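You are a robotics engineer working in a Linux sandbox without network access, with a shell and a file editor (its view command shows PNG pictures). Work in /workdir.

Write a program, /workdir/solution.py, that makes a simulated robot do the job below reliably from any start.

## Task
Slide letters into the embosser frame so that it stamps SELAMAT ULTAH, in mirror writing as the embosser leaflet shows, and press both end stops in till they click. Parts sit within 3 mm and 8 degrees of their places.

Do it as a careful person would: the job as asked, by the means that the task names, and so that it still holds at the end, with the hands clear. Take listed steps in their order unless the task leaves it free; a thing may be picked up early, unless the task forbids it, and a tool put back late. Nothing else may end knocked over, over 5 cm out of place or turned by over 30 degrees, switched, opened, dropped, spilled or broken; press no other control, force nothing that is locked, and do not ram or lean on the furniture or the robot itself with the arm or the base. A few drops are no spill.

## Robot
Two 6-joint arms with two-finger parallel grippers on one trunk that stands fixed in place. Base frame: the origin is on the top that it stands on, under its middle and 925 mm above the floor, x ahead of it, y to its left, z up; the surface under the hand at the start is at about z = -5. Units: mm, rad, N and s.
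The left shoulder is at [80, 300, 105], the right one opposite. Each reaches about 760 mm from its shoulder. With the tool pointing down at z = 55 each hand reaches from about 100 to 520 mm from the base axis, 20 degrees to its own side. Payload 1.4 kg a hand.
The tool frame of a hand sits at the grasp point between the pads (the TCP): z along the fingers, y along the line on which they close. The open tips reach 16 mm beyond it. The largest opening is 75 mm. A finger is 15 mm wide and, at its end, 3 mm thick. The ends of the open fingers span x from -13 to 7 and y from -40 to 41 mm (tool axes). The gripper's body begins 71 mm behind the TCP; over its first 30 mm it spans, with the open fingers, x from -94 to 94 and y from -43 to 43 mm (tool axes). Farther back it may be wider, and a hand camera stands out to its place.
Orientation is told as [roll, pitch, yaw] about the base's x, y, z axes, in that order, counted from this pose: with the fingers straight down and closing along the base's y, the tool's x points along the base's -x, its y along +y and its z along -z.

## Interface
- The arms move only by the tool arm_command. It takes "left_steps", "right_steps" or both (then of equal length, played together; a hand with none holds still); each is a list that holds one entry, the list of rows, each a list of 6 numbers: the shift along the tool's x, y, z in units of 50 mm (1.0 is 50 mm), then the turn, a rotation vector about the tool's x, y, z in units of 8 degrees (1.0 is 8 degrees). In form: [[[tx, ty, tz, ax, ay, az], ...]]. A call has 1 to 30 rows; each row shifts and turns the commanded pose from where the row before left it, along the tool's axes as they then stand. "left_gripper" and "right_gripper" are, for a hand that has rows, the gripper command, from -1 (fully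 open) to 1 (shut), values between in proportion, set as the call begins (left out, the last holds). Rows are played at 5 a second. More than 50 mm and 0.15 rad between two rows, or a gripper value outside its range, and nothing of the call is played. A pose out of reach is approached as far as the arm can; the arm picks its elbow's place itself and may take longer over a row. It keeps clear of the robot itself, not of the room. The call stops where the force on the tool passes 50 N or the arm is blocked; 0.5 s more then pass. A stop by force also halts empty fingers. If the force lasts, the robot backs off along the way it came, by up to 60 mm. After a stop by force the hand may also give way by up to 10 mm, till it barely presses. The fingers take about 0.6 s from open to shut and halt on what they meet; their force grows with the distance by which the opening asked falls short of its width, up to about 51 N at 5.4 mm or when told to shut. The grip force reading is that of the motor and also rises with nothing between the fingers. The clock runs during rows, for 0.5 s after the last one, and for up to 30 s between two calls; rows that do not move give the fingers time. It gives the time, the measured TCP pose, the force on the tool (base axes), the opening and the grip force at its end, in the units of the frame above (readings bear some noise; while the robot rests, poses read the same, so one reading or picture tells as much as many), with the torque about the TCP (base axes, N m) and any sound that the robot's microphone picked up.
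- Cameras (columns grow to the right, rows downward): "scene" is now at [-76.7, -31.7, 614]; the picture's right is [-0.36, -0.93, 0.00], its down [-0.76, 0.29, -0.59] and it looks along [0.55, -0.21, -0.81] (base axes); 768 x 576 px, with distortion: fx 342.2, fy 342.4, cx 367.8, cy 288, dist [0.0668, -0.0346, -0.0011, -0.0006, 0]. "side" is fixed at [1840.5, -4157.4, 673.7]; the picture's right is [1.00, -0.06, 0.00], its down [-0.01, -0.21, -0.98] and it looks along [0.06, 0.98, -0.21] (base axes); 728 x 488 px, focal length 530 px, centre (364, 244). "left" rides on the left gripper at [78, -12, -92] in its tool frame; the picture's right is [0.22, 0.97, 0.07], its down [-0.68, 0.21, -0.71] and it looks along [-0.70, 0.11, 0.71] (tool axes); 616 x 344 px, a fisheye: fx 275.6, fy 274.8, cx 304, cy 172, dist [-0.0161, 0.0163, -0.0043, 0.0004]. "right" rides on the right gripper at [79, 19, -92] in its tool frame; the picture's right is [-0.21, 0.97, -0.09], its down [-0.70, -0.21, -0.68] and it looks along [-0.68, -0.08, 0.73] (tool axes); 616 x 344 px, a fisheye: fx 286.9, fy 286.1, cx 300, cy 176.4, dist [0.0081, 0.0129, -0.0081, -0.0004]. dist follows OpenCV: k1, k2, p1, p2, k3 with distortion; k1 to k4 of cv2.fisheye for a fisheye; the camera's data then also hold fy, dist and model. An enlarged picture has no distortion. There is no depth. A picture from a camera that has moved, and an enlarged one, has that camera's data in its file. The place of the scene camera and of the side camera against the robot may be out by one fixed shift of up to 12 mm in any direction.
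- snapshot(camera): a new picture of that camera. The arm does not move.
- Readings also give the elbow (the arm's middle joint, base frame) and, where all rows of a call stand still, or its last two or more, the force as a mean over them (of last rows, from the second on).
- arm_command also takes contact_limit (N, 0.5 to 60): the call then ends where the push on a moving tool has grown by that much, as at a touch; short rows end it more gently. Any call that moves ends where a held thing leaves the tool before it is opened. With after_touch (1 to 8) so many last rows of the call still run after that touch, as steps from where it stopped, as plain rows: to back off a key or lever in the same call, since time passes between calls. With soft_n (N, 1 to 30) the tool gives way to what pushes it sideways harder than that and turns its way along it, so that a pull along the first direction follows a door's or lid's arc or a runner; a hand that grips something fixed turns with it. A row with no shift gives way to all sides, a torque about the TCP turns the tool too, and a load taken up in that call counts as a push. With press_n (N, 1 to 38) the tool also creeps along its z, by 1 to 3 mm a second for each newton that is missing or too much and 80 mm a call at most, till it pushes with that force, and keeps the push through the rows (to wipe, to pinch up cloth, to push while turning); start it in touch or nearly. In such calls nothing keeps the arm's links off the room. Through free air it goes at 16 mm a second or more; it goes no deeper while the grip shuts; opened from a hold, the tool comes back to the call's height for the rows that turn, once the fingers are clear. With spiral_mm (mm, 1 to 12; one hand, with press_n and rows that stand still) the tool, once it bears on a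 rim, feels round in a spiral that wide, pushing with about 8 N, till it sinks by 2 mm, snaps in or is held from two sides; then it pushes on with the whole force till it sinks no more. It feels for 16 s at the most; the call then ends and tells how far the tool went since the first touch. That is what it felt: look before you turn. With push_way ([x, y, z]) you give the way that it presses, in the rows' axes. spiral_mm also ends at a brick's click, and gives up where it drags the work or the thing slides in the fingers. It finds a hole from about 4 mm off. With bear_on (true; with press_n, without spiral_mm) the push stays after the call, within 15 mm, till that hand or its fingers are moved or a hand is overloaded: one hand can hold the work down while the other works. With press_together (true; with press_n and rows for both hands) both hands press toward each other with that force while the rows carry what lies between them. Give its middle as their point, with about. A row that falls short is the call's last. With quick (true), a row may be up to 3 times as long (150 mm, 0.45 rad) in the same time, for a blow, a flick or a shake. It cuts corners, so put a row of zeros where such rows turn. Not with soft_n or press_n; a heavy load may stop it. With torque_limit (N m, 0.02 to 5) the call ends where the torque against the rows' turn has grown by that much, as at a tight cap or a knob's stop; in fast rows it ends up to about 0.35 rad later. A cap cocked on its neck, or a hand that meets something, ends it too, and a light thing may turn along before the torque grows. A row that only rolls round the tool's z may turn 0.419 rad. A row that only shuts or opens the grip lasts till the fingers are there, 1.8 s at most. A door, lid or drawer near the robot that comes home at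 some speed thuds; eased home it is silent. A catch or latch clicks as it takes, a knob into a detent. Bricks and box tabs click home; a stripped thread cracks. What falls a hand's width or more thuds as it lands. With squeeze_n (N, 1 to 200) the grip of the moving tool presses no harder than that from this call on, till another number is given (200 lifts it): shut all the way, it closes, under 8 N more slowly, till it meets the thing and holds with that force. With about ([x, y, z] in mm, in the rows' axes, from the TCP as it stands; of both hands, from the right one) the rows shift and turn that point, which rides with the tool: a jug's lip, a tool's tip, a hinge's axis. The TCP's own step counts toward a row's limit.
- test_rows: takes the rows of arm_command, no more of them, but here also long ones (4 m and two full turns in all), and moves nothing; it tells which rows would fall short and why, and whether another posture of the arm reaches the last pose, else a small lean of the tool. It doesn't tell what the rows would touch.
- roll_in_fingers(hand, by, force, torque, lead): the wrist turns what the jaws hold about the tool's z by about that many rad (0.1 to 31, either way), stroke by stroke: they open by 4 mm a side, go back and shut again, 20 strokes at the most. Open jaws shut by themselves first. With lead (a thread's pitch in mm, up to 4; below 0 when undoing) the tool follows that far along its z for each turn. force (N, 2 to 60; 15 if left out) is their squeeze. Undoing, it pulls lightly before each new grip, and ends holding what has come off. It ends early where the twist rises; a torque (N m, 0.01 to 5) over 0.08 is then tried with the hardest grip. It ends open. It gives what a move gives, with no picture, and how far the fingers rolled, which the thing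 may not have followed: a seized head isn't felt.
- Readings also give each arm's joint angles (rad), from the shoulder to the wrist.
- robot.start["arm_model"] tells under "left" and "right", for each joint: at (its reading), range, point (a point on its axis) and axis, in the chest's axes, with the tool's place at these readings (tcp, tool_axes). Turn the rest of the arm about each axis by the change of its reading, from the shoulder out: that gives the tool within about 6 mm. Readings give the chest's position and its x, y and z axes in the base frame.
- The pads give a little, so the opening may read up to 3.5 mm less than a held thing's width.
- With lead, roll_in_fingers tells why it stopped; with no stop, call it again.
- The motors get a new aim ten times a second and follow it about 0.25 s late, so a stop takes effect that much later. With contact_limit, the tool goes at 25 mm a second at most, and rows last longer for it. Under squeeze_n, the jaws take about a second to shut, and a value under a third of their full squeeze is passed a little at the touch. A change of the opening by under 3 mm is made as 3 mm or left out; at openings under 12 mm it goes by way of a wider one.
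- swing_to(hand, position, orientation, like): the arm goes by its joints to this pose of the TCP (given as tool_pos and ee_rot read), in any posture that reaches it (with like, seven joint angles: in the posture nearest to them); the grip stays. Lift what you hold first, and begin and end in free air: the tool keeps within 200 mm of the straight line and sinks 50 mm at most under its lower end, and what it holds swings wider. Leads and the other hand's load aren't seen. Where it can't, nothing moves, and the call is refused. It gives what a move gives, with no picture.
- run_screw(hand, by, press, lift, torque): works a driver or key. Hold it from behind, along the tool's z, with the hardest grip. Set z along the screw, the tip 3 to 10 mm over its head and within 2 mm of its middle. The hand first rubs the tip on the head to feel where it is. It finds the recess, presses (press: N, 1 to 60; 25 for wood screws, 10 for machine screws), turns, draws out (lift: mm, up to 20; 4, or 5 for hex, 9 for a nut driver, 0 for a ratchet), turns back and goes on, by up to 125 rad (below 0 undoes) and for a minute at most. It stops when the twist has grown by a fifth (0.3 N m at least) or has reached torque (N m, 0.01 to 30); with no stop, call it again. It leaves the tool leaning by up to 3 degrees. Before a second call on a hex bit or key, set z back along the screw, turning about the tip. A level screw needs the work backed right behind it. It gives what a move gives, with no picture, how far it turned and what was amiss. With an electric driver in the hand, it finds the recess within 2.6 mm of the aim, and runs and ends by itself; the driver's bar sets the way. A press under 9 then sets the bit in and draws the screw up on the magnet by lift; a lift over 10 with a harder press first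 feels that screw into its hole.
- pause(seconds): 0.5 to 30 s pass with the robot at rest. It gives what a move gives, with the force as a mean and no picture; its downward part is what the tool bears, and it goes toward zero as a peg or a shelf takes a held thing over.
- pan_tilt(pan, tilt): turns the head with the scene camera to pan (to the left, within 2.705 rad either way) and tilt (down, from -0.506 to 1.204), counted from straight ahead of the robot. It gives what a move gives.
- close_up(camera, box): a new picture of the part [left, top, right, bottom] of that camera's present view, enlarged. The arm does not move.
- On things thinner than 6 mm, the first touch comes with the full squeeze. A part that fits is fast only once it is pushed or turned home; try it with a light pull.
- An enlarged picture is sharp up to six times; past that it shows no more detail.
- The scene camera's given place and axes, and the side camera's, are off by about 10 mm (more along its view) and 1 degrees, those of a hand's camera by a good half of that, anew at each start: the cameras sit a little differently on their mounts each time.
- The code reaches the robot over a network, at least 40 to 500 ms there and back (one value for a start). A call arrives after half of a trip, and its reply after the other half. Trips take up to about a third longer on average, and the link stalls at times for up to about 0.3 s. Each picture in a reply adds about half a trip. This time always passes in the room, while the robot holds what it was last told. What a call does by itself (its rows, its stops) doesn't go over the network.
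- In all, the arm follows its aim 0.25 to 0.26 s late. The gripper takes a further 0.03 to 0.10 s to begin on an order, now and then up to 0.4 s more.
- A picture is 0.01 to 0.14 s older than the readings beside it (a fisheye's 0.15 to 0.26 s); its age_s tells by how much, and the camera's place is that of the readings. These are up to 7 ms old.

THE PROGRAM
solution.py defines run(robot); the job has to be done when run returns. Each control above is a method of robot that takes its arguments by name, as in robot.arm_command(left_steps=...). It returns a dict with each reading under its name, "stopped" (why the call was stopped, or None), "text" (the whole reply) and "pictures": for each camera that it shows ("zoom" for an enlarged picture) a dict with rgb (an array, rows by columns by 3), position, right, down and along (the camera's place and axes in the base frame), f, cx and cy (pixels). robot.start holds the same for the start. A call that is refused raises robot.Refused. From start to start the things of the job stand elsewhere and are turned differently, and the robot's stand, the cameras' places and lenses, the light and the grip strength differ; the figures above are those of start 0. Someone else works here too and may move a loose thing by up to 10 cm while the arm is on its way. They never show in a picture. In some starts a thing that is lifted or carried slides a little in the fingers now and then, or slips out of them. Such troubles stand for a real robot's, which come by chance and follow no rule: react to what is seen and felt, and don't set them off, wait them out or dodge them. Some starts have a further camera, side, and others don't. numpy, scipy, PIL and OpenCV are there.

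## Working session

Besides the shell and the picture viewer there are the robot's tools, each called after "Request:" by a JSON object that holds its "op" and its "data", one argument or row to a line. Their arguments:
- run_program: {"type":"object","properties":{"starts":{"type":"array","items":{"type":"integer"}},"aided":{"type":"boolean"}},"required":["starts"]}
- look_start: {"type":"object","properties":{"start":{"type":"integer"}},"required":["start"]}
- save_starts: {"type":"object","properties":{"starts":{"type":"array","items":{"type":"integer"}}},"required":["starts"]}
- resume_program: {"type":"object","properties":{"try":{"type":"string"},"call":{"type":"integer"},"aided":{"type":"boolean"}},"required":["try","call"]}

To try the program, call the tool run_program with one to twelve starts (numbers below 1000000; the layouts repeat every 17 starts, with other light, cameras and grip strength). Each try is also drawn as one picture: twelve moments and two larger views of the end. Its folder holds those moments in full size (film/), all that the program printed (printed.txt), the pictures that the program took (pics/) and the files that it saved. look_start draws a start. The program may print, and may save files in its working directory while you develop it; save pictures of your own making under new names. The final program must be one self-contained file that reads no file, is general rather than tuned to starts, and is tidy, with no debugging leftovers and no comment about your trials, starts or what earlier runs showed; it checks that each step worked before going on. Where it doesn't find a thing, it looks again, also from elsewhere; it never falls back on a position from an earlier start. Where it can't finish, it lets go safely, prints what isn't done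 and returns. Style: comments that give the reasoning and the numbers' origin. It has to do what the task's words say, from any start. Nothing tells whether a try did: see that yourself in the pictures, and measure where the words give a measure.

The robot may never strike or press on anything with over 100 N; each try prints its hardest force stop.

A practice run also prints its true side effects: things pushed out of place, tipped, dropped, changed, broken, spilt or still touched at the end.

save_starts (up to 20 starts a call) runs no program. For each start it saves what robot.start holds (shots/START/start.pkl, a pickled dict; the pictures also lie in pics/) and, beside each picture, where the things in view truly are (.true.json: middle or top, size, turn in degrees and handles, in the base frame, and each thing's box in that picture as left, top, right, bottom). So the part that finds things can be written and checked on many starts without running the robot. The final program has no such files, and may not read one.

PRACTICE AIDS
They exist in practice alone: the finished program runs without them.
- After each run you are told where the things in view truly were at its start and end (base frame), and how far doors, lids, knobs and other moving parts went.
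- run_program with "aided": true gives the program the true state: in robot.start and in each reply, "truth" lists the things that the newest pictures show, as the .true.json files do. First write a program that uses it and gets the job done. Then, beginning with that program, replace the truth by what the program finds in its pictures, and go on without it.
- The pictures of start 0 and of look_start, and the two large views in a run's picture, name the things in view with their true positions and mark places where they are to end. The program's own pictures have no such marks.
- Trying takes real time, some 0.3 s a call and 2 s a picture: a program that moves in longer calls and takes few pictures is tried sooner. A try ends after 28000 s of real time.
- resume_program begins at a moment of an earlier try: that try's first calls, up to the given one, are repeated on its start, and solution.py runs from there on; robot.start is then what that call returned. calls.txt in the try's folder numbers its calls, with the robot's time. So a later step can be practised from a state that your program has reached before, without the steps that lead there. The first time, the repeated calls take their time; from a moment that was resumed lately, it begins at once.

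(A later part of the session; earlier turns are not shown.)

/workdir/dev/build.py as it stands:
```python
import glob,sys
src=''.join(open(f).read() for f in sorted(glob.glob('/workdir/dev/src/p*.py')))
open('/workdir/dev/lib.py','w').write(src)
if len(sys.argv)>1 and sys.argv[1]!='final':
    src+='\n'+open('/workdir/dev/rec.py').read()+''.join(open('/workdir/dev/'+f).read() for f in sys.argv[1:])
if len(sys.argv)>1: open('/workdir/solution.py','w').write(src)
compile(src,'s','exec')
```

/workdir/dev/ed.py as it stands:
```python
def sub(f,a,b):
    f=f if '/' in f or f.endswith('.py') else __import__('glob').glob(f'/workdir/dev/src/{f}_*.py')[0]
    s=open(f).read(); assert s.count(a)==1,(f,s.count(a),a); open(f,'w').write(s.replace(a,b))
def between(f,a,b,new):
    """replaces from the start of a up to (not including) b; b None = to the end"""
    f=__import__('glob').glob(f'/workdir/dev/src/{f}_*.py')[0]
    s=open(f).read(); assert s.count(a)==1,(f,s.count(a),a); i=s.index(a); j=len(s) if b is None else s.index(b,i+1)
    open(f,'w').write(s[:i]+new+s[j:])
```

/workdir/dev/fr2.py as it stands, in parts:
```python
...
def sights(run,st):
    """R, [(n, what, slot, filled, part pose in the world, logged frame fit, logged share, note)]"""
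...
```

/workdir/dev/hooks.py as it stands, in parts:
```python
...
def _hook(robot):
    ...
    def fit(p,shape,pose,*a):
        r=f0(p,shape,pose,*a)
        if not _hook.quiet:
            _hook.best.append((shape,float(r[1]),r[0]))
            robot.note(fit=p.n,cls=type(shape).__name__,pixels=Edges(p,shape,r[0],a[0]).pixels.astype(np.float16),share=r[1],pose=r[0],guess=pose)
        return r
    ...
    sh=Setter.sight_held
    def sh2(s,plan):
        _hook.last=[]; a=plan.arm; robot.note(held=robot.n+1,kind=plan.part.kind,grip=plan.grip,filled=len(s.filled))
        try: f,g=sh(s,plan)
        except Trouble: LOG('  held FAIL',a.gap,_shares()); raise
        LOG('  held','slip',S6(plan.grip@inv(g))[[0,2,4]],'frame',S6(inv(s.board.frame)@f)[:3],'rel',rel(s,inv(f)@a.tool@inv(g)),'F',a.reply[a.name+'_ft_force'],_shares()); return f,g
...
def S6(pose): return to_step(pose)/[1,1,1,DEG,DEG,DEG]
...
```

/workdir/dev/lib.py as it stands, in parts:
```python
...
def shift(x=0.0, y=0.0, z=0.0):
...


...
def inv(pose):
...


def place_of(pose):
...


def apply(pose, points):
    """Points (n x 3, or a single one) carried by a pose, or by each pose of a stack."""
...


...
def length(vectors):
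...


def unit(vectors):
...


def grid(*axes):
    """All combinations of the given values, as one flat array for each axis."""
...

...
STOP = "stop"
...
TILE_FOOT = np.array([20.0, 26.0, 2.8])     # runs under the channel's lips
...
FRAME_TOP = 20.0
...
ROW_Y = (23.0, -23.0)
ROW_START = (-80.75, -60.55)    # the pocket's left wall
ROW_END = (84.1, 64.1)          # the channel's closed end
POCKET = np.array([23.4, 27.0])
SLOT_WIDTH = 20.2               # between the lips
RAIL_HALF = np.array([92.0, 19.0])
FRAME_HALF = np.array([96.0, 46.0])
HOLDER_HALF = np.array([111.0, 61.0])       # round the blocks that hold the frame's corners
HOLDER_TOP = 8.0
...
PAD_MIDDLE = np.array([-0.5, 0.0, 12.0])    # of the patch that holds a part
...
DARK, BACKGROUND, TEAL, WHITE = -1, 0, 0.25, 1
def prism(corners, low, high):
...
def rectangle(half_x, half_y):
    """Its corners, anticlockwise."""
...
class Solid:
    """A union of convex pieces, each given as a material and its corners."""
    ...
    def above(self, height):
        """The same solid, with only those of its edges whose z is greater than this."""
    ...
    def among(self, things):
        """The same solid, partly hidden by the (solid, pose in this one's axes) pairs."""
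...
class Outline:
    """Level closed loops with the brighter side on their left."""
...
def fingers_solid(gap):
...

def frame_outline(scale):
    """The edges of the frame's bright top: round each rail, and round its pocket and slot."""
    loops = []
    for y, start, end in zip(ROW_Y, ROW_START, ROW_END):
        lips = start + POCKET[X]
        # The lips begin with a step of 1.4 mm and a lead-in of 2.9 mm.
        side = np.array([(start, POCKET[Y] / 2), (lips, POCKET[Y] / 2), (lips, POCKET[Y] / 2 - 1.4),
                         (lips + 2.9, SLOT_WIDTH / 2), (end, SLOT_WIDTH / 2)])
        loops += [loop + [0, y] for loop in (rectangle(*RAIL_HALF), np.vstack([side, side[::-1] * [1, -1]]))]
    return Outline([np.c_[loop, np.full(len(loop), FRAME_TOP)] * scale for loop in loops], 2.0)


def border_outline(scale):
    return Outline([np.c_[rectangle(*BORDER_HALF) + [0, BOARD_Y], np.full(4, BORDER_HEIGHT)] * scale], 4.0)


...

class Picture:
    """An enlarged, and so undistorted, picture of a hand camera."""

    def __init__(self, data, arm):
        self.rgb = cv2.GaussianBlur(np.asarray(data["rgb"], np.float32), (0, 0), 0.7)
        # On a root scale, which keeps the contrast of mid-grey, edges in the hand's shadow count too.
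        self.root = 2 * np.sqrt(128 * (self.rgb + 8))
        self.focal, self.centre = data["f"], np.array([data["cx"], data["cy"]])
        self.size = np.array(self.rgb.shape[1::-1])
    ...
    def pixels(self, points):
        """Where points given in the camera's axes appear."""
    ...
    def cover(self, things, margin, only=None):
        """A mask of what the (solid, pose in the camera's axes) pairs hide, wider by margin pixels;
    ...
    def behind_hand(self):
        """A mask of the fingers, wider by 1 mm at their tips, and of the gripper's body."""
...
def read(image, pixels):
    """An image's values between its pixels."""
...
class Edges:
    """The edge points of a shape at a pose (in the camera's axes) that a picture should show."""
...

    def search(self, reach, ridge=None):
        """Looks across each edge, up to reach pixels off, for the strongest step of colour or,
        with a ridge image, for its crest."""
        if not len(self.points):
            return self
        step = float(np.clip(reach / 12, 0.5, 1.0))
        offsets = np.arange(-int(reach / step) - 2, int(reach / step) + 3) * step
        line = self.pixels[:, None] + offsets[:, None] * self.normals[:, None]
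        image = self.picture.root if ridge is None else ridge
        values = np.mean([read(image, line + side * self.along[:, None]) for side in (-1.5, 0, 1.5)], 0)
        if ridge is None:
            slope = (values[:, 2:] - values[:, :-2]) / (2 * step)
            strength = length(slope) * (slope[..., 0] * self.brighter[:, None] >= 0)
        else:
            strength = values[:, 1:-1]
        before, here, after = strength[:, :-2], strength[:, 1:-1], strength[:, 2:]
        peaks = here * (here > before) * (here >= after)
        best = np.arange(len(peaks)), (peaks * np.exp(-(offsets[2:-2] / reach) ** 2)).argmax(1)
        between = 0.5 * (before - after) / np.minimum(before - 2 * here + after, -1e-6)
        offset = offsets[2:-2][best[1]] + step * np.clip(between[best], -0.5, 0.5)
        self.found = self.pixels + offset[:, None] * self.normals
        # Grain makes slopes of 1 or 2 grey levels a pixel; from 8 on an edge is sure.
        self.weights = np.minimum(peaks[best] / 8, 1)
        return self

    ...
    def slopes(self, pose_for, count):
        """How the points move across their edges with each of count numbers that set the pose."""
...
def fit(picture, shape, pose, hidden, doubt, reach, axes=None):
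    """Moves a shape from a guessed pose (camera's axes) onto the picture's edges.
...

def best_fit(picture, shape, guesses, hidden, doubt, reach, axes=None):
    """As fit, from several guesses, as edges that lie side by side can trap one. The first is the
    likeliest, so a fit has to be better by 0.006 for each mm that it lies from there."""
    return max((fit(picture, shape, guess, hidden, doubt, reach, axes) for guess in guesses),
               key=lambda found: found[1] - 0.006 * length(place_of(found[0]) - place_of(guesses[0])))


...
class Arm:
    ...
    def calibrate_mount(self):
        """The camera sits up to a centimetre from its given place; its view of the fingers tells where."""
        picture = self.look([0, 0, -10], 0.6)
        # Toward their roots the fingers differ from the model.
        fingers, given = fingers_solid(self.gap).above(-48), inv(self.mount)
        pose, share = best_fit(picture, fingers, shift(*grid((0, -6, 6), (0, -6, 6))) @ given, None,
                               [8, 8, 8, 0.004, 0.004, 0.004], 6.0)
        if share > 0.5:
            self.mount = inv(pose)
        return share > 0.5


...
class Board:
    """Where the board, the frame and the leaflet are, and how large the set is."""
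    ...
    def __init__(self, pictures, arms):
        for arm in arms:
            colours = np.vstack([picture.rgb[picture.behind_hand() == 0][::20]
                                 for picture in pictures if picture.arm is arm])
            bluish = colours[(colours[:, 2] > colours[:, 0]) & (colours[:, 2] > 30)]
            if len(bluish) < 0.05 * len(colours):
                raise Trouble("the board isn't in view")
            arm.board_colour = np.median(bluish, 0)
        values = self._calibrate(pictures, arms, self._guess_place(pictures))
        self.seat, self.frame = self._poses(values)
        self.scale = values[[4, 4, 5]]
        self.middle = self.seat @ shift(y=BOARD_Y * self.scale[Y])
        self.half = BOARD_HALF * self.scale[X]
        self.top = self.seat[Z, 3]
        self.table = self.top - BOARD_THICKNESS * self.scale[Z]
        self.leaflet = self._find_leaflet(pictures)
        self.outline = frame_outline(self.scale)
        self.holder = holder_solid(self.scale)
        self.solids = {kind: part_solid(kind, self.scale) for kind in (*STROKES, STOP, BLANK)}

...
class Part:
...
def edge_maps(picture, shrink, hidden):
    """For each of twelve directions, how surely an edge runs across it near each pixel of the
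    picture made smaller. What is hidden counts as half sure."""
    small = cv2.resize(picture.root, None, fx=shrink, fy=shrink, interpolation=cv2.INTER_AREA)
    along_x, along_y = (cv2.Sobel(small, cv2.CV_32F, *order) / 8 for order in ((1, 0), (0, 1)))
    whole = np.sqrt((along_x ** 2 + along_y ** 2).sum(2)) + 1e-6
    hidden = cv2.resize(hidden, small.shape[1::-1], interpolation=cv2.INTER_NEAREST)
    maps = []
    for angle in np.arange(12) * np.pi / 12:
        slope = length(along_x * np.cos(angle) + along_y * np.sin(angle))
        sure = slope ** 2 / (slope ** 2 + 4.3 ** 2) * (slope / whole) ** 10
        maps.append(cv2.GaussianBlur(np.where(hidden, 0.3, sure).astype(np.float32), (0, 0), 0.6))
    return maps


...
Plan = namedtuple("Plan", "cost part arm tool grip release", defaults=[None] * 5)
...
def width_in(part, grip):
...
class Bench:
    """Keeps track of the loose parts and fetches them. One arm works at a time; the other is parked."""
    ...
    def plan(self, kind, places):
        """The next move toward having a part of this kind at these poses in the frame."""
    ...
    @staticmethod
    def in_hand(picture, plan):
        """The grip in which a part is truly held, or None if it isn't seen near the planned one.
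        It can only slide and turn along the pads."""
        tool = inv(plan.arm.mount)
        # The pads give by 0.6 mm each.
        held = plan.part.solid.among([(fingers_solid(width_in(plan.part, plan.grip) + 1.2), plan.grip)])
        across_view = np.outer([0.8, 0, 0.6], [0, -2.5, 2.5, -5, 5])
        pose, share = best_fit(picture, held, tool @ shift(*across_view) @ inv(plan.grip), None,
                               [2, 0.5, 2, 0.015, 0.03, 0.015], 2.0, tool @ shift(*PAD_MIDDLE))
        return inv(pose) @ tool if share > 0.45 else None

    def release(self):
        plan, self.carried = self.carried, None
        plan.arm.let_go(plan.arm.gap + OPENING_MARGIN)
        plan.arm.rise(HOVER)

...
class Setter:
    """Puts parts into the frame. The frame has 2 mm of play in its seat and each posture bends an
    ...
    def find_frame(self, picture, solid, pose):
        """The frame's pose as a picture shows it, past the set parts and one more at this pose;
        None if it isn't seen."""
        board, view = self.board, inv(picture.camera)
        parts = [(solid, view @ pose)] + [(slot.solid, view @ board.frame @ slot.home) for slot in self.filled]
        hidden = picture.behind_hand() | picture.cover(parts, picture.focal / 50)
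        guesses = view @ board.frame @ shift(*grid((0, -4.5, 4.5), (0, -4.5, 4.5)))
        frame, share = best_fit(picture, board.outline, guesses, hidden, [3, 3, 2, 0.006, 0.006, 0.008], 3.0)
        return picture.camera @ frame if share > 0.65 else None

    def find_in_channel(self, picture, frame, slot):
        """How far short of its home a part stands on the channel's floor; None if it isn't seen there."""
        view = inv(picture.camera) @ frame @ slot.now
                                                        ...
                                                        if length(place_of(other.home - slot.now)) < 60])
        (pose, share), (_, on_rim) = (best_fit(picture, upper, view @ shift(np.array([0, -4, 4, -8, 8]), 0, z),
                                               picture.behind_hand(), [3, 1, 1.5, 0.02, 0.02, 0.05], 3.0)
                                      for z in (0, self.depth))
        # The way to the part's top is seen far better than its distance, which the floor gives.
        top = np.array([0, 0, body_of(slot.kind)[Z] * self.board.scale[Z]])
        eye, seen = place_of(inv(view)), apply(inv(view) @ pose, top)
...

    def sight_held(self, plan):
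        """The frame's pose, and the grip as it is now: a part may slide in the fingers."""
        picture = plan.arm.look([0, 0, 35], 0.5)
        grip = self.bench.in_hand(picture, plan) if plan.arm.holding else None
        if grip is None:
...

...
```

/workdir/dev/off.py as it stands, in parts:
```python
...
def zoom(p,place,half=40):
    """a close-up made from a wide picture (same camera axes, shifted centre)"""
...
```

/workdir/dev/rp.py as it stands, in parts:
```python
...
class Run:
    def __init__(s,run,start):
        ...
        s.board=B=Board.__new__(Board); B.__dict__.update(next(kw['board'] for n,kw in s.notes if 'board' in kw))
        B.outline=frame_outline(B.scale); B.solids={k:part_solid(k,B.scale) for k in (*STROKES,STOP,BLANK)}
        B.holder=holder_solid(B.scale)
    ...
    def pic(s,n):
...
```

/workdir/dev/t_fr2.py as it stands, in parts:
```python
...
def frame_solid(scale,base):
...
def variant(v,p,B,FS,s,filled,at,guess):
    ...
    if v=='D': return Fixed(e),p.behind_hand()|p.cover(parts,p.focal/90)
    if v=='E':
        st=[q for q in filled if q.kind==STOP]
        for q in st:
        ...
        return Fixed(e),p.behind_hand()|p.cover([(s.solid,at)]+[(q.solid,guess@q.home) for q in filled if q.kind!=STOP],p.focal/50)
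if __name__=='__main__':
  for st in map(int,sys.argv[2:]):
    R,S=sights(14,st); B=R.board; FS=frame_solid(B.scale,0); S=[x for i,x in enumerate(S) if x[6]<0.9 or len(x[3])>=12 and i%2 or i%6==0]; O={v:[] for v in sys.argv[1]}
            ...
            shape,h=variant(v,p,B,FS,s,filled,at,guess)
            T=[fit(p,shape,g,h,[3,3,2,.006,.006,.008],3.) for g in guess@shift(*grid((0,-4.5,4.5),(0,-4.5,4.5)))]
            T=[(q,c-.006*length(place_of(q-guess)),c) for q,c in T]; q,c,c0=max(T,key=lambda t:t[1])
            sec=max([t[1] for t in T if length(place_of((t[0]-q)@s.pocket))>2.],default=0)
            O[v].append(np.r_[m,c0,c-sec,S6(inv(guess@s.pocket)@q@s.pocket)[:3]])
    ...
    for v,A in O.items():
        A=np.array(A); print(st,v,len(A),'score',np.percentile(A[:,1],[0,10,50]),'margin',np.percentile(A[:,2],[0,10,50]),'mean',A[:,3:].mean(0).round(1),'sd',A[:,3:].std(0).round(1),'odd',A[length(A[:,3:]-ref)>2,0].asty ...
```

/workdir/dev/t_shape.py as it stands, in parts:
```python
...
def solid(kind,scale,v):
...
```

View /workdir/view/a.png

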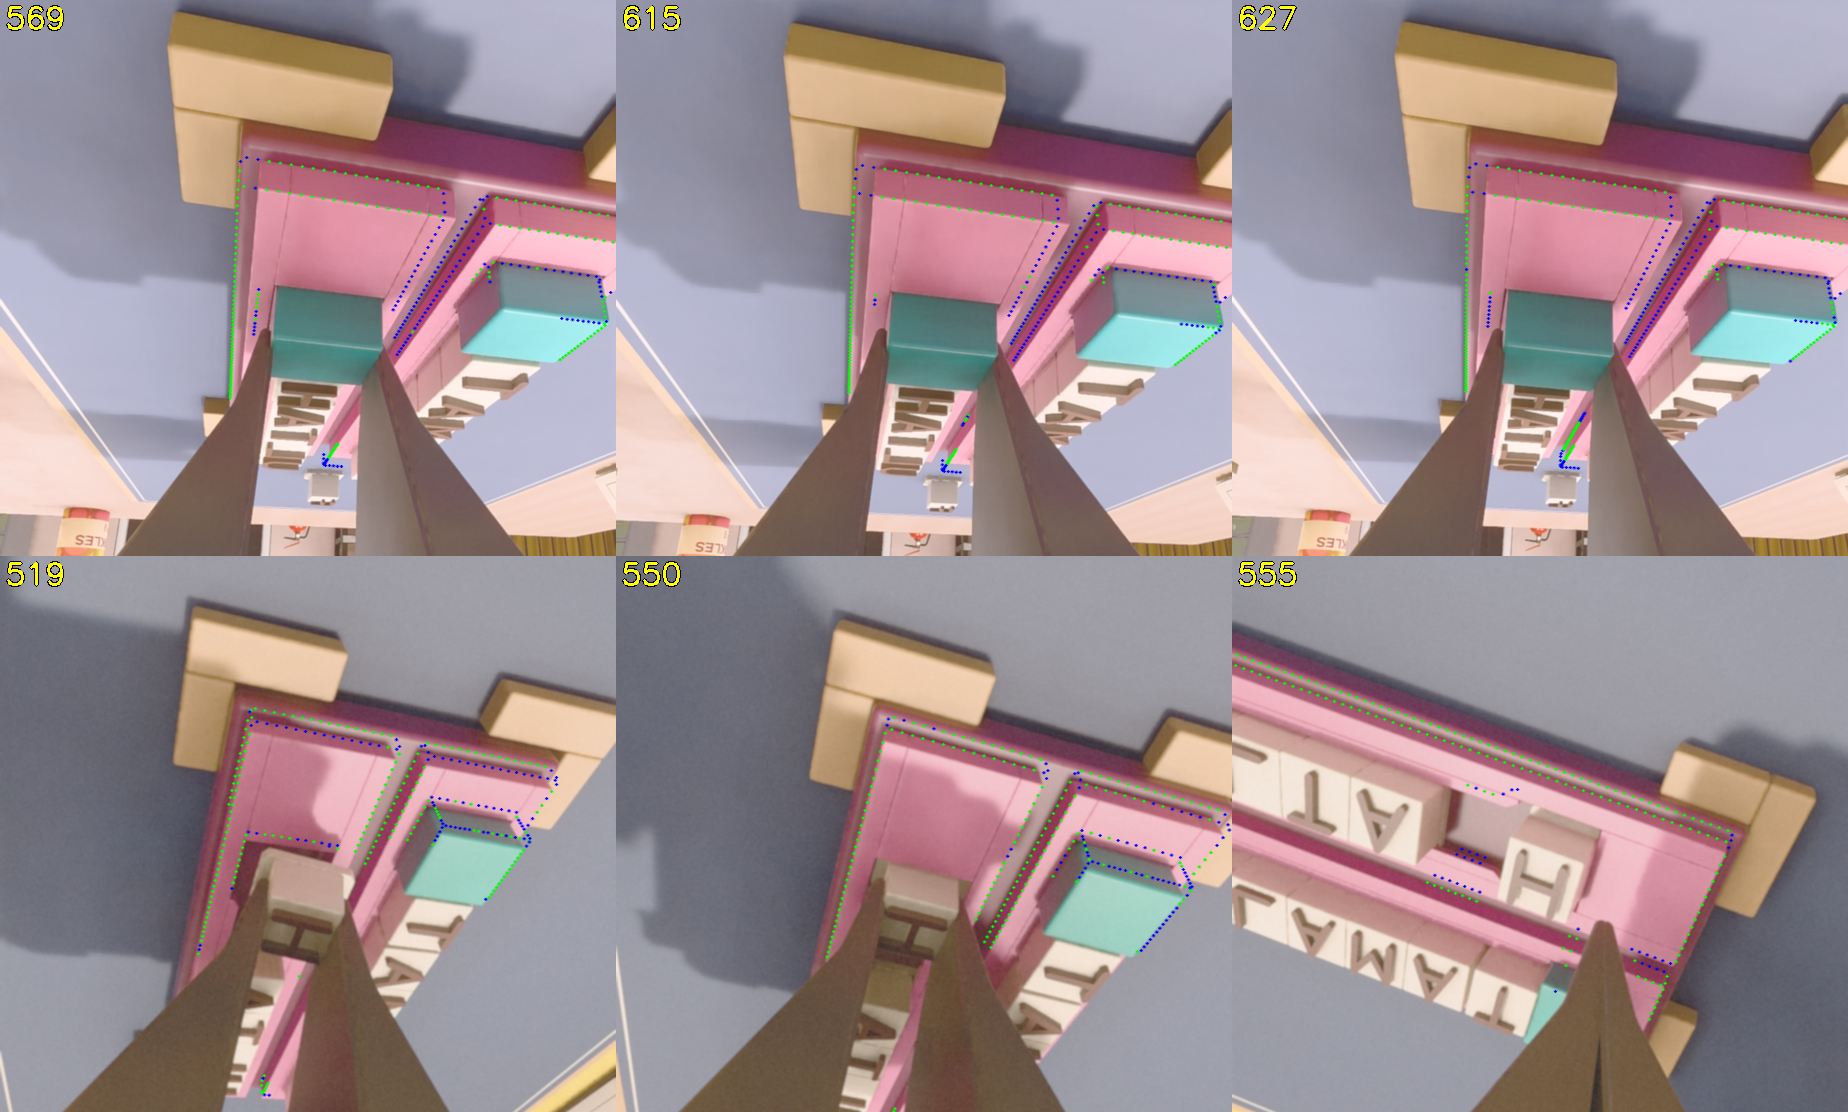

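```bash
cd /workdir/dev && cat > /tmp/e4.py <<'EOF'
from ed import *
between('p2','    def search(self, reach, ridge=None):','        before, here, after =','''    def profiles(self, offsets, ridge=None):
        """For each point, how steeply the colour changes at these offsets (pixels) across its edge or,
        with a ridge image, how high that is there."""
        line = self.pixels[:, None] + offsets[:, None] * self.normals[:, None]
        image = self.picture.root if ridge is None else ridge
        values = np.mean([read(image, line + side * self.along[:, None]) for side in (-1.5, 0, 1.5)], 0)
        if ridge is not None:
            return values
        slope = np.gradient(values, offsets[1] - offsets[0], axis=1)
        return length(slope) * (slope[..., 0] * self.brighter[:, None] >= 0)

    def search(self, reach, ridge=None):
        """Looks for the highest peak of each profile, up to reach pixels off."""
        if not len(self.points):
            return self
        step = float(np.clip(reach / 12, 0.5, 1.0))
        offsets = np.arange(-int(reach / step) - 1, int(reach / step) + 2) * step
        strength = self.profiles(offsets, ridge)
''')
sub('p2','np.exp(-(offsets[2:-2] / reach)','np.exp(-(offsets[1:-1] / reach)')
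sub('p2','offset = offsets[2:-2][best[1]]','offset = offsets[1:-1][best[1]]')
between('p2','def best_fit(',None,'''def locate(picture, shape, pose, hidden, doubt, axes=None):
    """As fit, for a shape whose edges lie so close side by side that a fit could catch the wrong
    ones. All shifts up to three times the doubt are scanned first, and the best three refined."""
    axes, spread = pose if axes is None else axes, np.asarray(doubt[:3], float)
    edges = Edges(picture, shape, pose, hidden)
    if len(edges.points) < 20:
        return pose, 0.0

    def pose_for(change):
        return axes @ shift(*change) @ inv(axes) @ pose

    pitch = spread.max() / 5
    shifts = np.stack(grid(*(np.arange(-count, count + 1) * pitch for count in np.round(3 * spread / pitch))), 1)
    shifts = shifts[length(shifts / spread) <= 3.3]
    moves = (shifts @ edges.slopes(pose_for, 3).T).round().astype(int)
    reach = np.abs(moves).max() + 1
    strength = edges.profiles(np.arange(-reach, reach + 1.0))
    sure = strength ** 2 / (strength ** 2 + SURE_SLOPE ** 2)
    # At the rim of the scan, a shift has to match better by 0.05.
    odds = 0.005 * length(shifts / spread) ** 2
    scores = sure[np.arange(len(sure)), moves + reach].mean(1) - odds
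    found = []
    for _ in range(3):
        best = scores.argmax()
        fitted, share = fit(picture, shape, pose_for(shifts[best]), hidden, doubt, max(2 * pitch, 1.2), axes)
        found.append((share - odds[best], fitted, share))
        scores[np.abs(moves - moves[best]).mean(1) < 2] = -np.inf
    return max(found, key=lambda each: each[0])[1:]
''')
sub('p2','''class Picture:''','''# Grain makes slopes of 1 or 2 grey levels a pixel; at this one an edge is half sure.
SURE_SLOPE = 4.3


class Picture:''')
sub('p2','''        # Grain makes slopes of 1 or 2 grey levels a pixel; from 8 on an edge is sure.
        self.weights = np.minimum(peaks[best] / 8, 1)''','''        self.weights = np.minimum(peaks[best] / (2 * SURE_SLOPE), 1)''')
sub('p5','4.3 ** 2','SURE_SLOPE ** 2')
s=open('t_fr2.py').read()
i=s.index("            T=[fit(p,shape,g"); j=s.index("            sec=max(")
s=s[:i]+'''            T.clear(); t0=time.time(); q,c0=locate(p,shape,guess,h,[3,3,2,.006,.006,.008]); c=c0; dt=time.time()-t0
'''+s[j:]
s=s.replace("if __name__=='__main__':\n","T=[]; f0=lib.fit\ndef f1(*a): r=f0(*a); T.append(r); return r\nlib.fit=f1\nif __name__=='__main__':\n").replace(".astype(int))\n",".astype(int),round(dt,2))\n")
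s=s.replace("    if v=='E':\n","    if v in 'EF':\n")
open('t_fr2.py','w').write(s)
EOF
PYTHONPATH=. python3 /tmp/e4.py; python3 build.py; (python3 t_fr2.py ABEF 1 5 > /tmp/o1 2>&1 &) ; python3 t_fr2.py ABEF 6 7; sleep 10; cat /tmp/o1
```

```text
6 A 44 score [0.86 0.89 0.95] margin [-0.02  0.02  0.09] mean [ 0.1 -1.5  1.5] sd [1.3 0.9 1.1] odd [416 612 624 649] 0.16
6 B 44 score [0.84 0.88 0.93] margin [0.02 0.05 0.17] mean [ 0.2 -1.5  1.5] sd [1.1 0.8 0.9] odd [554] 0.16
6 E 44 score [0.74 0.79 0.84] margin [0.01 0.04 0.16] mean [ 0.3 -1.4  1.3] sd [1.2 0.8 0.7] odd [] 0.16
6 F 44 score [0.8  0.83 0.87] margin [0.02 0.07 0.17] mean [ 0.3 -1.4  1.4] sd [1.2 0.8 0.7] odd [] 0.16
7 A 26 score [0.84 0.94 0.97] margin [0.03 0.06 0.12] mean [ 0.2 -0.4  1.6] sd [1.6 0.7 0.9] odd [574] 0.16
7 B 26 score [0.88 0.89 0.94] margin [0.05 0.08 0.12] mean [ 0.2 -0.3  1.5] sd [1.7 0.7 0.7] odd [] 0.16
7 E 26 score [0.82 0.82 0.88] margin [0.04 0.06 0.14] mean [ 0.2 -0.3  1.4] sd [1.6 0.7 0.7] odd [] 0.16
7 F 26 score [0.83 0.88 0.91] margin [0.05 0.09 0.17] mean [ 0.2 -0.3  1.4] sd [1.7 0.7 0.7] odd [] 0.16
1 A 27 score [0.87 0.89 0.95] margin [0.03 0.04 0.11] mean [ 1.1 -0.7  1.5] sd [1.3 0.8 0.8] odd [570 572] 0.09
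1 B 27 score [0.73 0.84 0.9 ] margin [0.08 0.1  0.14] mean [ 1.3 -0.6  1.2] sd [1.4 0.7 0.7] odd [] 0.09
1 E 27 score [0.72 0.75 0.82] margin [0.05 0.08 0.13] mean [ 1.4 -0.6  1.1] sd [1.4 0.7 0.8] odd [] 0.09
1 F 27 score [0.73 0.78 0.84] margin [0.09 0.1  0.15] mean [ 1.3 -0.6  1.1] sd [1.4 0.7 0.7] odd [] 0.09
5 A 39 score [0.81 0.86 0.92] margin [0.05 0.06 0.12] mean [-0.2 -0.3  2. ] sd [1.5 1.1 0.9] odd [598] 0.09
5 B 39 score [0.82 0.85 0.92] margin [0.02 0.04 0.13] mean [ 0.2 -0.2  1.9] sd [2.  1.1 0.8] odd [488 598] 0.09
5 E 39 score [0.7  0.73 0.79] margin [0.03 0.05 0.1 ] mean [-0.1 -0.2  1.8] sd [1.5 1.1 0.8] odd [] 0.09
5 F 39 score [0.77 0.8  0.86] margin [0.04 0.07 0.14] mean [-0.1 -0.2  1.8] sd [1.6 1.1 0.8] odd [658] 0.09
```

```bash
cd /workdir/dev && cat > /tmp/e5.py <<'EOF'
from ed import *
between('p1','def frame_outline(scale):','def border_outline','''def frame_solid(scale, extra_pieces=()):
    """The two bright rails with their pockets and slots. The dark base has rounded edges, so it only hides."""
    pieces, (half_x, half_y), wall, lip = [], RAIL_HALF, POCKET[Y] / 2, SLOT_WIDTH / 2
    for y, start, end in zip(ROW_Y, ROW_START, ROW_END):
        lips = start + POCKET[X]
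        blocks = [(list(itertools.product(xs, (-half_y, half_y))), RAIL_FOOT) for xs in ((-half_x, start), (end, half_x))]
        for side in ([1, 1], [1, -1]):
            # The lips begin with a step of 1.4 mm and a lead-in of 2.9 mm.
            blocks += [(np.multiply(list(itertools.product((start, end), (wall, half_y))), side), RAIL_FOOT),
                       (np.multiply([(lips, wall), (lips, wall - 1.4), (lips + 2.9, lip), (end, lip), (end, wall)], side),
                        RAIL_FOOT + TILE_FOOT[Z])]
        pieces += [(WHITE, prism(np.add(corners, [0, y]), low, FRAME_TOP) * scale) for corners, low in blocks]
    base = Solid([(DARK, prism(rectangle(*FRAME_HALF), 0, RAIL_FOOT - 1) * scale)])
    return Solid([*pieces, *extra_pieces], spacing=2.0).among([(base, np.eye(4))])


def frame_outline(scale):
    """The edges of the frame's bright top: round each rail, and round its pocket and slot."""
    loops = []
    for y, start, end in zip(ROW_Y, ROW_START, ROW_END):
        lips = start + POCKET[X]
        # The lips begin with a step of 1.4 mm and a lead-in of 2.9 mm.
        side = np.array([(start, POCKET[Y] / 2), (lips, POCKET[Y] / 2), (lips, POCKET[Y] / 2 - 1.4),
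                         (lips + 2.9, SLOT_WIDTH / 2), (end, SLOT_WIDTH / 2)])
        loops += [loop + [0, y] for loop in (rectangle(*RAIL_HALF), np.vstack([side, side[::-1] * [1, -1]]))]
    return Outline([np.c_[loop, np.full(len(loop), FRAME_TOP)] * scale for loop in loops], 2.0)


''')
sub('p1','RAIL_HALF = np.array([92.0, 19.0])\n','RAIL_HALF = np.array([92.0, 19.0])\nRAIL_FOOT = 13.5\n')
EOF
PYTHONPATH=. python3 /tmp/e5.py; python3 build.py
cat > t_ba.py <<'EOF'
from rp import *; import sys,time
np.set_printoptions(precision=2,suppress=True,linewidth=220)
fo=lib.frame_outline
for arg in sys.argv[1:]:
    run,st=map(int,arg.split(':')); R=Run(run,st); nb=next(n for n,kw in R.notes if 'board' in kw)
    T={t['name']:t for n in R.truth for t in R.truth[n]}; print(arg,'truth',round(T['embosser board']['size'][0]/760,4),T['embosser frame']['size'][2]/20,end='')
    for v in 'OS':
        arms={}; pics=[]
        for n in R.pn:
            if n<=nb and R.zoom[n]['f']<345:
                p=R.pic(n); p.arm=arms.setdefault(p.arm.name,p.arm); pics.append(p)
        lib.frame_outline=fo if v=='O' else frame_solid; t=time.time()
        try: B=Board(pics,list(arms.values())); print(' |',v,len(pics),B.scale[1:].round(4).tolist(),place_of(B.frame).round(1),round(time.time()-t),end='')
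        except Trouble as e: print(' |',v,e,end='')
    print()
EOF
(python3 t_ba.py 14:1 14:2 14:3 14:4 14:5 13:0 > /tmp/o1 2>&1 &) ; python3 t_ba.py 14:6 14:7 14:10 13:13 13:23; sleep 15; cat /tmp/o1
```

```text
14:6 truth 1.0118 1.0 | O 16 [1.0102, 1.0092] [ 327.7 -113.7    2.4] 4 | S 16 [1.01, 0.9968] [ 327.7 -113.7    2.4] 5
14:7 truth 0.9289 0.9 | O 16 [0.9292, 0.9158] [338.5 -76.5  -0. ] 4 | S 16 [0.9293, 0.9055] [338.8 -76.6  -0.2] 5
14:10 truth 0.9776 1.0 | O 16 [0.9794, 1.0248] [366.4 -93.2   2. ] 4 | S 16 [0.9799, 1.0121] [366.5 -93.3   2. ] 5
13:13 truth 0.9171 0.75 | O 16 [0.9181, 0.7688] [349.5  68.1   5. ] 4 | S 16 [0.9193, 0.7352] [349.8  68.2   4.9] 5
13:23 truth 1.0118 1.0 | O 16 [1.0129, 1.0395] [ 327.8 -113.8    3.3] 4 | S 16 [1.0116, 1.0232] [ 327.7 -113.9    3.3] 5
14:1 truth 0.8895 0.9 | O 16 [0.8909, 0.9205] [281.7  95.3   2. ] 4 | S 16 [0.891, 0.9108] [281.7  95.4   2.3] 5
14:2 truth 0.9474 0.9 | O 16 [0.9497, 0.9166] [359.2 -17.7   3.7] 4 | S 16 [0.9502, 0.9025] [359.4 -17.8   4. ] 6
14:3 truth 1.0105 1.0 | O 16 [1.0117, 1.0026] [ 327.5 -114.5    0.4] 4 | S 16 [1.0118, 0.985] [ 327.5 -114.6    0.4] 5
14:4 truth 1.0079 0.9 | O 16 [1.0092, 0.8953] [297.6 110.6   5.7] 4 | S 16 [1.009, 0.8867] [297.5 110.7   5.9] 5
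14:5 truth 0.9421 0.9 | O 16 [0.9446, 0.9255] [ 340.9 -101.4    3.5] 4 | S 16 [0.9428, 0.795] [ 339.5 -101.5    3.2] 5
13:0 truth 1.075 1.05 | O 16 [1.0754, 1.0733] [ 282.1 -119.6    5.1] 4 | S 16 [1.0753, 1.0648] [ 282.1 -119.7    5.2] 5
```

```bash
cd /workdir/dev && cat > /tmp/e6.py <<'EOF'
from ed import *
between('p1','def frame_solid(','def border_outline','''def channel_side(start, end):
    """The far side of a pocket and its slot. The lip begins with a step of 1.4 mm and a lead-in of 2.9 mm."""
    lips, wall = start + POCKET[X], POCKET[Y] / 2
    return np.array([(start, wall), (lips, wall), (lips, wall - 1.4), (lips + 2.9, SLOT_WIDTH / 2), (end, SLOT_WIDTH / 2)])


def frame_solid(scale, extra_pieces):
    """The two bright rails, built of end blocks, walls and lips. The dark base has rounded edges, so it only hides."""
    pieces, (half_x, half_y), wall = [], RAIL_HALF, POCKET[Y] / 2
    for y, start, end in zip(ROW_Y, ROW_START, ROW_END):
        blocks = [(np.transpose(grid(xs, (-half_y, half_y))), RAIL_FOOT) for xs in ((-half_x, start), (end, half_x))]
        for side in ([1, 1], [1, -1]):
            blocks += [(np.transpose(grid((start, end), (wall, half_y))) * side, RAIL_FOOT),
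                       (np.vstack([channel_side(start, end)[1:], (end, wall)]) * side, RAIL_FOOT + TILE_FOOT[Z])]
        pieces += [(WHITE, prism(corners + [0, y], low, FRAME_TOP) * scale) for corners, low in blocks]
    base = Solid([(DARK, prism(rectangle(*FRAME_HALF), 0, RAIL_FOOT - 1) * scale)])
    return Solid(pieces + extra_pieces, spacing=2.0).among([(base, np.eye(4))])


def frame_outline(scale):
    """Only the edges of the frame's bright top, for pictures from farther off."""
    loops = []
    for y, start, end in zip(ROW_Y, ROW_START, ROW_END):
        side = channel_side(start, end)
        loops += [loop + [0, y] for loop in (rectangle(*RAIL_HALF), np.vstack([side, side[::-1] * [1, -1]]))]
    return Outline([np.c_[loop, np.full(len(loop), FRAME_TOP)] * scale for loop in loops], 2.0)


''')
sub('p4','        self.outline = frame_outline(self.scale)\n','')
between('p3','        fingers, given = fingers_solid','        if share > 0.5:','''        pose, share = locate(picture, fingers_solid(self.gap).above(-48), inv(self.mount), None,
                             [4, 4, 4, 0.004, 0.004, 0.004])
''')
between('p7','    def in_hand(','    def release(self):','''    def in_hand(picture, plan, sunk=-1.0):
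        """The grip in which a part is truly held, or None if it isn't seen near the planned one.
        It can only slide and turn along the pads. Its lowest sunk mm may be hidden."""
        tool = inv(plan.arm.mount)
        # The pads give by 0.6 mm each.
        held = plan.part.solid.above(sunk).among([(fingers_solid(width_in(plan.part, plan.grip) + 1.2), plan.grip)])
        pose, share = locate(picture, held, tool @ inv(plan.grip), None, [2, 0.5, 2, 0.015, 0.03, 0.015],
                             tool @ shift(*PAD_MIDDLE))
        return inv(pose) @ tool if share > 0.4 else None

''')
between('p8','        parts = [(solid, view @ pose)] + [(slot.solid','    def find_in_channel','''        # Letters have play in their channels and only hide; an end stop sits tight and counts as part of the frame.
        letters = [(slot.solid, view @ board.frame @ slot.home) for slot in self.filled if slot.kind != STOP]
        stops = [(TEAL, apply(slot.home, slot.solid.corners)) for slot in self.filled if slot.kind == STOP]
        hidden = picture.behind_hand() | picture.cover([(solid, view @ pose), *letters], picture.focal / 50)
        frame, share = locate(picture, frame_solid(board.scale, stops), view @ board.frame, hidden,
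                              [3, 3, 2, 0.006, 0.006, 0.008])
        return picture.camera @ frame if share > 0.6 else None

''')
between('p8','        (pose, share), (_, on_rim) =','        # The way to the part','''        (pose, share), (_, on_rim) = (locate(picture, upper, view @ shift(z=z), picture.behind_hand(),
                                             [3, 1, 1, 0.02, 0.02, 0.05]) for z in (0, self.depth))
''')
sub('p8','    def sight_held(self, plan):','    def sight_held(self, plan, sunk=-1.0):')
sub('p8','self.bench.in_hand(picture, plan) if','self.bench.in_hand(picture, plan, sunk) if')
s=open('hooks.py').read().replace('best_fit','locate').replace('def sh2(s,plan):','def sh2(s,plan,*k):').replace('f,g=sh(s,plan)','f,g=sh(s,plan,*k)').replace("grip=plan.grip,filled","grip=plan.grip,sunk=k,filled")
s=s.replace("cls=type(shape).__name__,","cls=len(shape.points)>900 and 'frame' or 'part',")
open('hooks.py','w').write(s)
sub('rp.py','B.outline=frame_outline(B.scale); ','')
EOF
PYTHONPATH=. python3 /tmp/e6.py; python3 build.py
cat > t_loc.py <<'EOF'
from fr2 import *; import sys,time
np.set_printoptions(precision=2,suppress=True,linewidth=220)
l0=lib.locate; last=[]
def l1(*a): r=l0(*a); last.append(r); return r
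lib.locate=l1
for st in map(int,sys.argv[1:]):
    R,S=sights(14,st); B=R.board; T=Setter([]); T.board=B; H=[]; C=[]; I=[]; t0=time.time()
    for n in 2,19:
        p=R.pic(n); a=copy.copy(R.arms[p.arm.name]); a.look=lambda *k:p; a.calibrate_mount(); print(st,'mount',round(last[-1][1],2),S6(inv(R.pic(n+1).arm.mount)@a.mount).round(1),end=' ')
    print(); prev=None
    for m,w,s,filled,at,f,sh,kw in S:
        p=R.pic(m); T.filled=filled
        if w=='held':
            k=k+1 if prev is not None and np.allclose(prev,kw['grip']) else 0; prev=kw['grip']; inn=k and k%2==0
            if k%2 and s.kind!=STOP: continue
            g=Bench.in_hand(p,Plan(0,Part(s.kind,np.eye(4),B),p.arm,None,kw['grip']),T.depth+1 if inn else -1.)
            H.append(np.r_[m,last[-1][1],S6(kw['grip']@p.arm.mount@last[-1][0])[[0,1,2,4]],inn,s.kind==STOP])
            if inn and g is not None:
                fr=T.find_frame(p,s.solid,p.tool@inv(g)); r=place_of(inv(fr@s.pocket)@p.tool@inv(g)); ray=unit(place_of(inv(fr@s.pocket)@p.camera)-[0,0,15]); up=unit([0,0,1]-ray*ray[2])
                I.append(f"{m}{s.kind[0]}({r[0]:.1f},{r[1]:.1f},{r[2]:.1f}|{r@up:.1f})")
        else:
            fr=T.find_frame(p,s.solid,B.frame@s.now); x=T.find_in_channel(p,fr,s)
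            C.append(np.r_[m,last[-3][1],last[-2][1],last[-1][1],99 if x is None else x-s.short,S6(inv(inv(p.camera)@fr@s.now)@last[-2][0])[1:3]])
    H=np.array(H); C=np.array(C)
    print('  held',np.percentile(H[:,1],[0,10,50]),'mean',H[:,2:6].mean(0).round(1),'sd',H[:,2:6].std(0).round(1),'| chan frame',C[:,1].min().round(2),'part',np.percentile(C[:,2],[0,50]),'rim margin',(C[:,2]-C[:,3]).min().round(2),'none',C[C[:,4]==99,0],round(time.time()-t0))
    print('  ',' '.join(I))
EOF
(python3 t_loc.py 1 5 > /tmp/o1 2>&1 &) ; python3 t_loc.py 6 7; sleep 10; cat /tmp/o1
```

```text
6 mount 0.77 [ 0.2 -0.1  0.  -0.1 -0.1 -0. ] 6 mount 0.93 [-0. -0. -0. -0.  0. -0.] 
  held [0.57 0.62 0.8 ] mean [ 0.3  0.2 -0.2  0.9] sd [1.1 0.3 1.4 0.9] | chan frame 0.85 part [0.71 0.84] rim margin 0.02 none [] 39
   87S(0.2,-0.1,0.9|0.4) 122E(1.2,0.4,-0.3|-1.0) 164L(1.5,0.0,-0.1|-1.1) 192A(2.9,-0.3,4.1|0.7) 233M(2.6,-0.4,1.9|-0.6) 263A(-0.8,0.7,-1.4|-0.1) 302T(3.5,-0.4,4.3|0.4) 331s(1.6,0.3,1.6|2.3) 356U(1.4,0.7,1.5|2.1) 401L(-0.0,0.8,-1.2|-0.7) 449T(3.8,-0.4,2.3|-1.2) 490A(2.3,-0.5,1.9|-0.3) 516H(-0.5,0.9,8.8|6.3) 522H(3.1,-0.3,2.0|-0.8) 551s(-3.1,-1.2,7.6|5.1) 557s(-0.9,-1.0,9.4|7.8) 563s(1.4,0.3,3.9|4.1) 569s(1.7,0.3,2.0|2.6) 575s(1.3,-0.2,1.9|2.2) 603s(2.6,-0.1,0.8|1.9) 609s(2.6,-0.1,0.8|1.9) 615s(3.2,-0.1,2.2|3.3) 621s(-1.6,-0.4,4.4|3.2) 627s(2.3,0.4,3.0|3.7) 652s(-3.7,-0.8,7.9|4.7) 658s(1.1,0.4,2.8|3.0) 664s(1.7,0.4,1.6|2.2) 670s(1.9,0.3,1.9|2.6) 676s(1.4,0.2,1.7|2.2)
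7 mount 0.87 [ 0. -0.  0. -0. -0. -0.] 7 mount 0.93 [-0. -0.  0. -0.  0. -0.] 
  held [0.58 0.63 0.73] mean [0.1 0.3 0.1 0.7] sd [1.3 0.3 1.3 1.5] | chan frame 0.75 part [0.66 0.87] rim margin 0.0 none [] 30
   96S(0.4,0.4,0.9|0.3) 140E(0.2,0.6,1.3|0.8) 183L(0.9,0.2,-1.0|-1.2) 218A(2.2,-0.3,0.3|-1.5) 268M(-3.0,-0.4,3.2|0.4) 296A(1.9,-0.3,1.5|-0.5) 328T(1.8,0.5,4.2|4.5) 334T(-0.3,0.6,1.3|0.9) 361s(-0.1,0.4,0.7|0.6) 386U(-0.3,0.1,3.0|1.9) 425L(2.7,1.2,-1.5|1.0) 469T(-8.6,-3.6,7.0|-1.5) 475T(1.7,0.7,4.0|4.1) 481T(1.6,0.7,4.2|4.2) 487T(0.1,0.6,2.4|1.8) 516A(2.7,0.6,1.4|2.6) 543H(1.9,-0.2,1.3|-0.6) 577s(-1.5,0.6,-0.3|0.9)
1 mount 0.93 [ 0. -0.  0. -0. -0. -0.] 1 mount 0.88 [-0.  0. -0.  0.  0.  0.] 
  held [0.55 0.58 0.66] mean [ 0.4  0.5 -0.6  1.4] sd [1.6 0.3 1.6 1.5] | chan frame 0.79 part [0.65 0.8 ] rim margin 0.02 none [] 30
   115S(0.4,0.5,0.9|1.0) 156E(-6.4,-3.2,6.1|-0.9) 162E(-0.9,0.6,-0.2|-0.7) 207L(-0.1,0.5,1.0|0.7) 236A(2.6,1.1,-1.0|1.3) 265M(-4.1,0.5,4.5|5.9) 271M(-0.6,0.4,-0.7|-0.4) 298A(1.0,0.4,1.4|1.7) 324T(0.0,0.4,-0.2|-0.1) 363s(1.7,0.4,0.9|1.8) 390U(-0.8,0.6,-0.1|-0.5) 433L(0.3,0.7,0.8|0.9) 462T(0.1,0.2,0.3|0.3) 489A(-10.3,-3.1,6.3|-3.4) 495A(3.5,1.4,-2.0|1.2) 522H(-4.7,2.9,5.9|1.2) 550H(1.8,1.2,-3.7|-1.0) 575s(-0.9,-0.2,2.3|0.9)
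5 mount 0.92 [-0.  0. -0. -0.  0. -0.] 5 mount 0.9 [-0.  0.  0.  0.  0.  0.] 
  held [0.57 0.63 0.76] mean [ 0.9  0.7 -0.3  0. ] sd [1.8 0.3 1.3 1.6] | chan frame 0.79 part [0.58 0.73] rim margin -0.03 none [] 37
   139S(0.6,0.9,-1.3|-1.2) 172E(1.4,0.1,1.4|0.0) 201L(-0.3,0.4,4.2|3.3) 207L(0.3,0.3,3.6|2.4) 243A(1.8,0.2,3.1|3.6) 278M(1.2,0.4,0.5|-0.4) 325A(1.7,-0.3,1.4|-0.2) 354T(0.8,0.5,-0.5|-0.8) 383s(0.4,-0.2,5.8|4.1) 389s(0.1,0.9,6.0|4.5) 395s(-3.2,1.0,4.5|5.5) 453s(1.0,1.2,8.3|5.4) 459s(-0.5,1.5,10.5|7.8) 465s(-0.5,0.7,2.9|2.6) 488U(1.8,0.2,0.7|-0.5) 518L(-0.6,0.0,1.7|1.0) 548T(-0.3,0.0,4.0|3.5) 554T(0.0,-0.1,-0.2|-0.2) 598A(-0.6,0.4,1.1|1.2) 626H(-1.3,1.0,1.9|2.4) 655s(-1.7,-1.4,6.4|3.8) 661s(-0.2,0.3,7.5|5.6) 667s(3.0,2.4,8.0|8.1) 673s(-0.9,-0.3,5.9|4.0) 679s(-0.6,-0.6,7.2|5.1) 707s(-1.2,0.7,-0.8|0.4)
```

```bash
cd /workdir/dev && awk '/^\[(4[6-9][0-9]|5[0-4][0-9])\]/' ../runs/014_start10/dev.txt | grep -v ' -$' | cut -c1-130 | head -30; python3 show.py 14 10 4 380 489 493 506 519;python3 -c "
from rp import *
R=Run(14,10)
for n in 489,493,506,519: print([(t['centre'],t['yaw'],t['tilt'],t['foot_top_z']) for t in R.truth[n] if 'stop' in t['name'] and t['tilt']>5])"; cat t_plan.py
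```

```text
[464]   part H right 21.8 [ 0.6  0.6 -0.3  0.   0.   0.2] [0.95, 0.87, 0.83]
[470]   part H right 0.3 [-0.6  0.5 -0.5  0.3  0.1  0. ] [0.99, 0.99, 0.99]
[470] search ['stop'] 1
[475] identify [ 588.8 -177.3   11.7] stop [ 591.6 -169.8   -3.8] -23 0.0
[475] known FKs
[478] identify [ 591.6 -169.8   -3.8] stop [ 590.  -170.2   -1. ] 142 -0.0
[478] pick stop right [ 584.6 -173.    11.4] tilt 28 cost 14.5 to [287.5  50.5  12.9]
[483]   gap 24.5
[489] identify [295.   57.9  13.1] stop [295.3  59.7  13.8] -155 -0.01
[493] identify [295.3  59.7  13.8] stop [292.3  55.   12.8] -35 0.0
[493] pick stop left [296.7  59.8  23.9] tilt -35 cost 0.8 to [290.7  57.4   5.7]
[502] TROUBLE the left hand stays 9 mm off its aim
[506] identify [292.3  55.   12.8] stop [291.7  54.1  13. ] -18 0.0
[506] pick stop left [296.1  58.8  24. ] tilt -35 cost 0.8 to [290.7  57.4   5.7]
[515] TROUBLE the left hand stays 8 mm off its aim
[519] identify [291.7  54.1  13. ] stop [292.3  54.2  15.1] -15 0.0
[519] pick stop left [296.7  59.   26.1] tilt -35 cost 0.9 to [290.7  57.4   5.7]
[530]   gap 24.7
[536] identify [297.   58.   14.7] stop [293.3  61.9  12.7] 5 1.0
[539] identify [293.3  61.9  12.7] stop [288.1  64.1  12.3] 4 1.0
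[539] pick stop right [286.   63.9  31. ] tilt 8 cost 0.2 to frame
[543]   gap 24.3
[545]   held slip [ 0.1 -1.3 -1.6] frame [-0.8 -0.3  0.4] rel [-1.1  4.5 24.4 10.2 -1.9 -0.5] F [-0.2, 0.1, 1.1] [0.87, 0.98]
[547]   held slip [ 1.4 -0.2 -0.6] frame [-0.9 -0.3 -0. ] rel [-0.5  3.3 14.8  9.7  1.2  0.6] F [0.7, 1.7, 0.4] [0.8, 0.96]
[([288.0, 54.0, 15.0], 31.0, 90, [4.0, 26.0])]
[([288.0, 54.0, 15.0], 31.0, 90, [4.0, 26.0])]
[([288.0, 54.0, 15.0], 31.0, 90, [4.0, 26.0])]
[([288.0, 54.0, 15.0], 31.0, 90, [4.0, 26.0])]
import sys,time
from off import *
def truth_parts(truth,B):
    P=[]
    for t in truth:
        if 'tile' in t['name'] or 'end stop' in t['name']:
            k=STOP if 'stop' in t['name'] else t['name'][7].upper(); R=resting_poses(k if k==STOP else BLANK,B)
            P.append(Part(k,shift(*t['at'][:2],B.floor(t['at']))@turn(Z,t['yw'])@R[0 if t['tilt']<10 else 1 if t['tilt']<95 else 2][0],B))
    return P
if __name__=='__main__':
  for s in map(int,sys.argv[1:]):
    arms,pics,truth,B=calibrated(6,s); loose=truth_parts(truth,B); PL=Planner(B,list(arms.values()),loose); print('start',s)
    for row,word in enumerate(ROWS):
        for i,k in enumerate((*word,STOP)):
            places=[B.frame@B.in_channel(row,x) for x in (ROW_START[row]+11.7,max(ROW_END[row]-10-20.2*i,ROW_START[row]+11.7))]
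            out=k
            for n in range(5):
                C=[p for p in loose if p.kind==k]; t=time.time()
                if not C: break
                pl=min((PL.direct(p,places) for p in C),key=lambda p:p.cost)
                if pl.cost>4.5: pl=min((PL.indirect(p,places) for p in C),key=lambda p:p.cost)
                if pl.arm is None: out+=' NONE '+str(C[0].middle.round()); break
                T=pl.tool; a=pl.arm
                r=PL.route(a,a.joints_for(shift(z=HOVER)@T)); c=PL.clearance(a,a.true_pose(np.array(r)),30,pl.part).min(); a.joints=r[-1]
                r=PL.route(a,a.joints_for(shift(z=HOVER)@(places[0] if pl.release is None else pl.release)@pl.grip)); a.joints=r[-1]
                out+=f' | {a.name[0]} {pl.cost:.1f} {pl.part.middle[:2].round()} tilt {np.arcsin(T[Z,X])/DEG:.0f} clr {c:.0f} rows {len(r)} {time.time()-t:.1f}s'
                if pl.release is None: loose.remove(pl.part); break
                R=pl.release
                pl.part.pose=R if R[2,2]<0.7 else shift(*R[:2,3],B.top)@turn(Z,yaw_of(R))
            print('  ',out)
```

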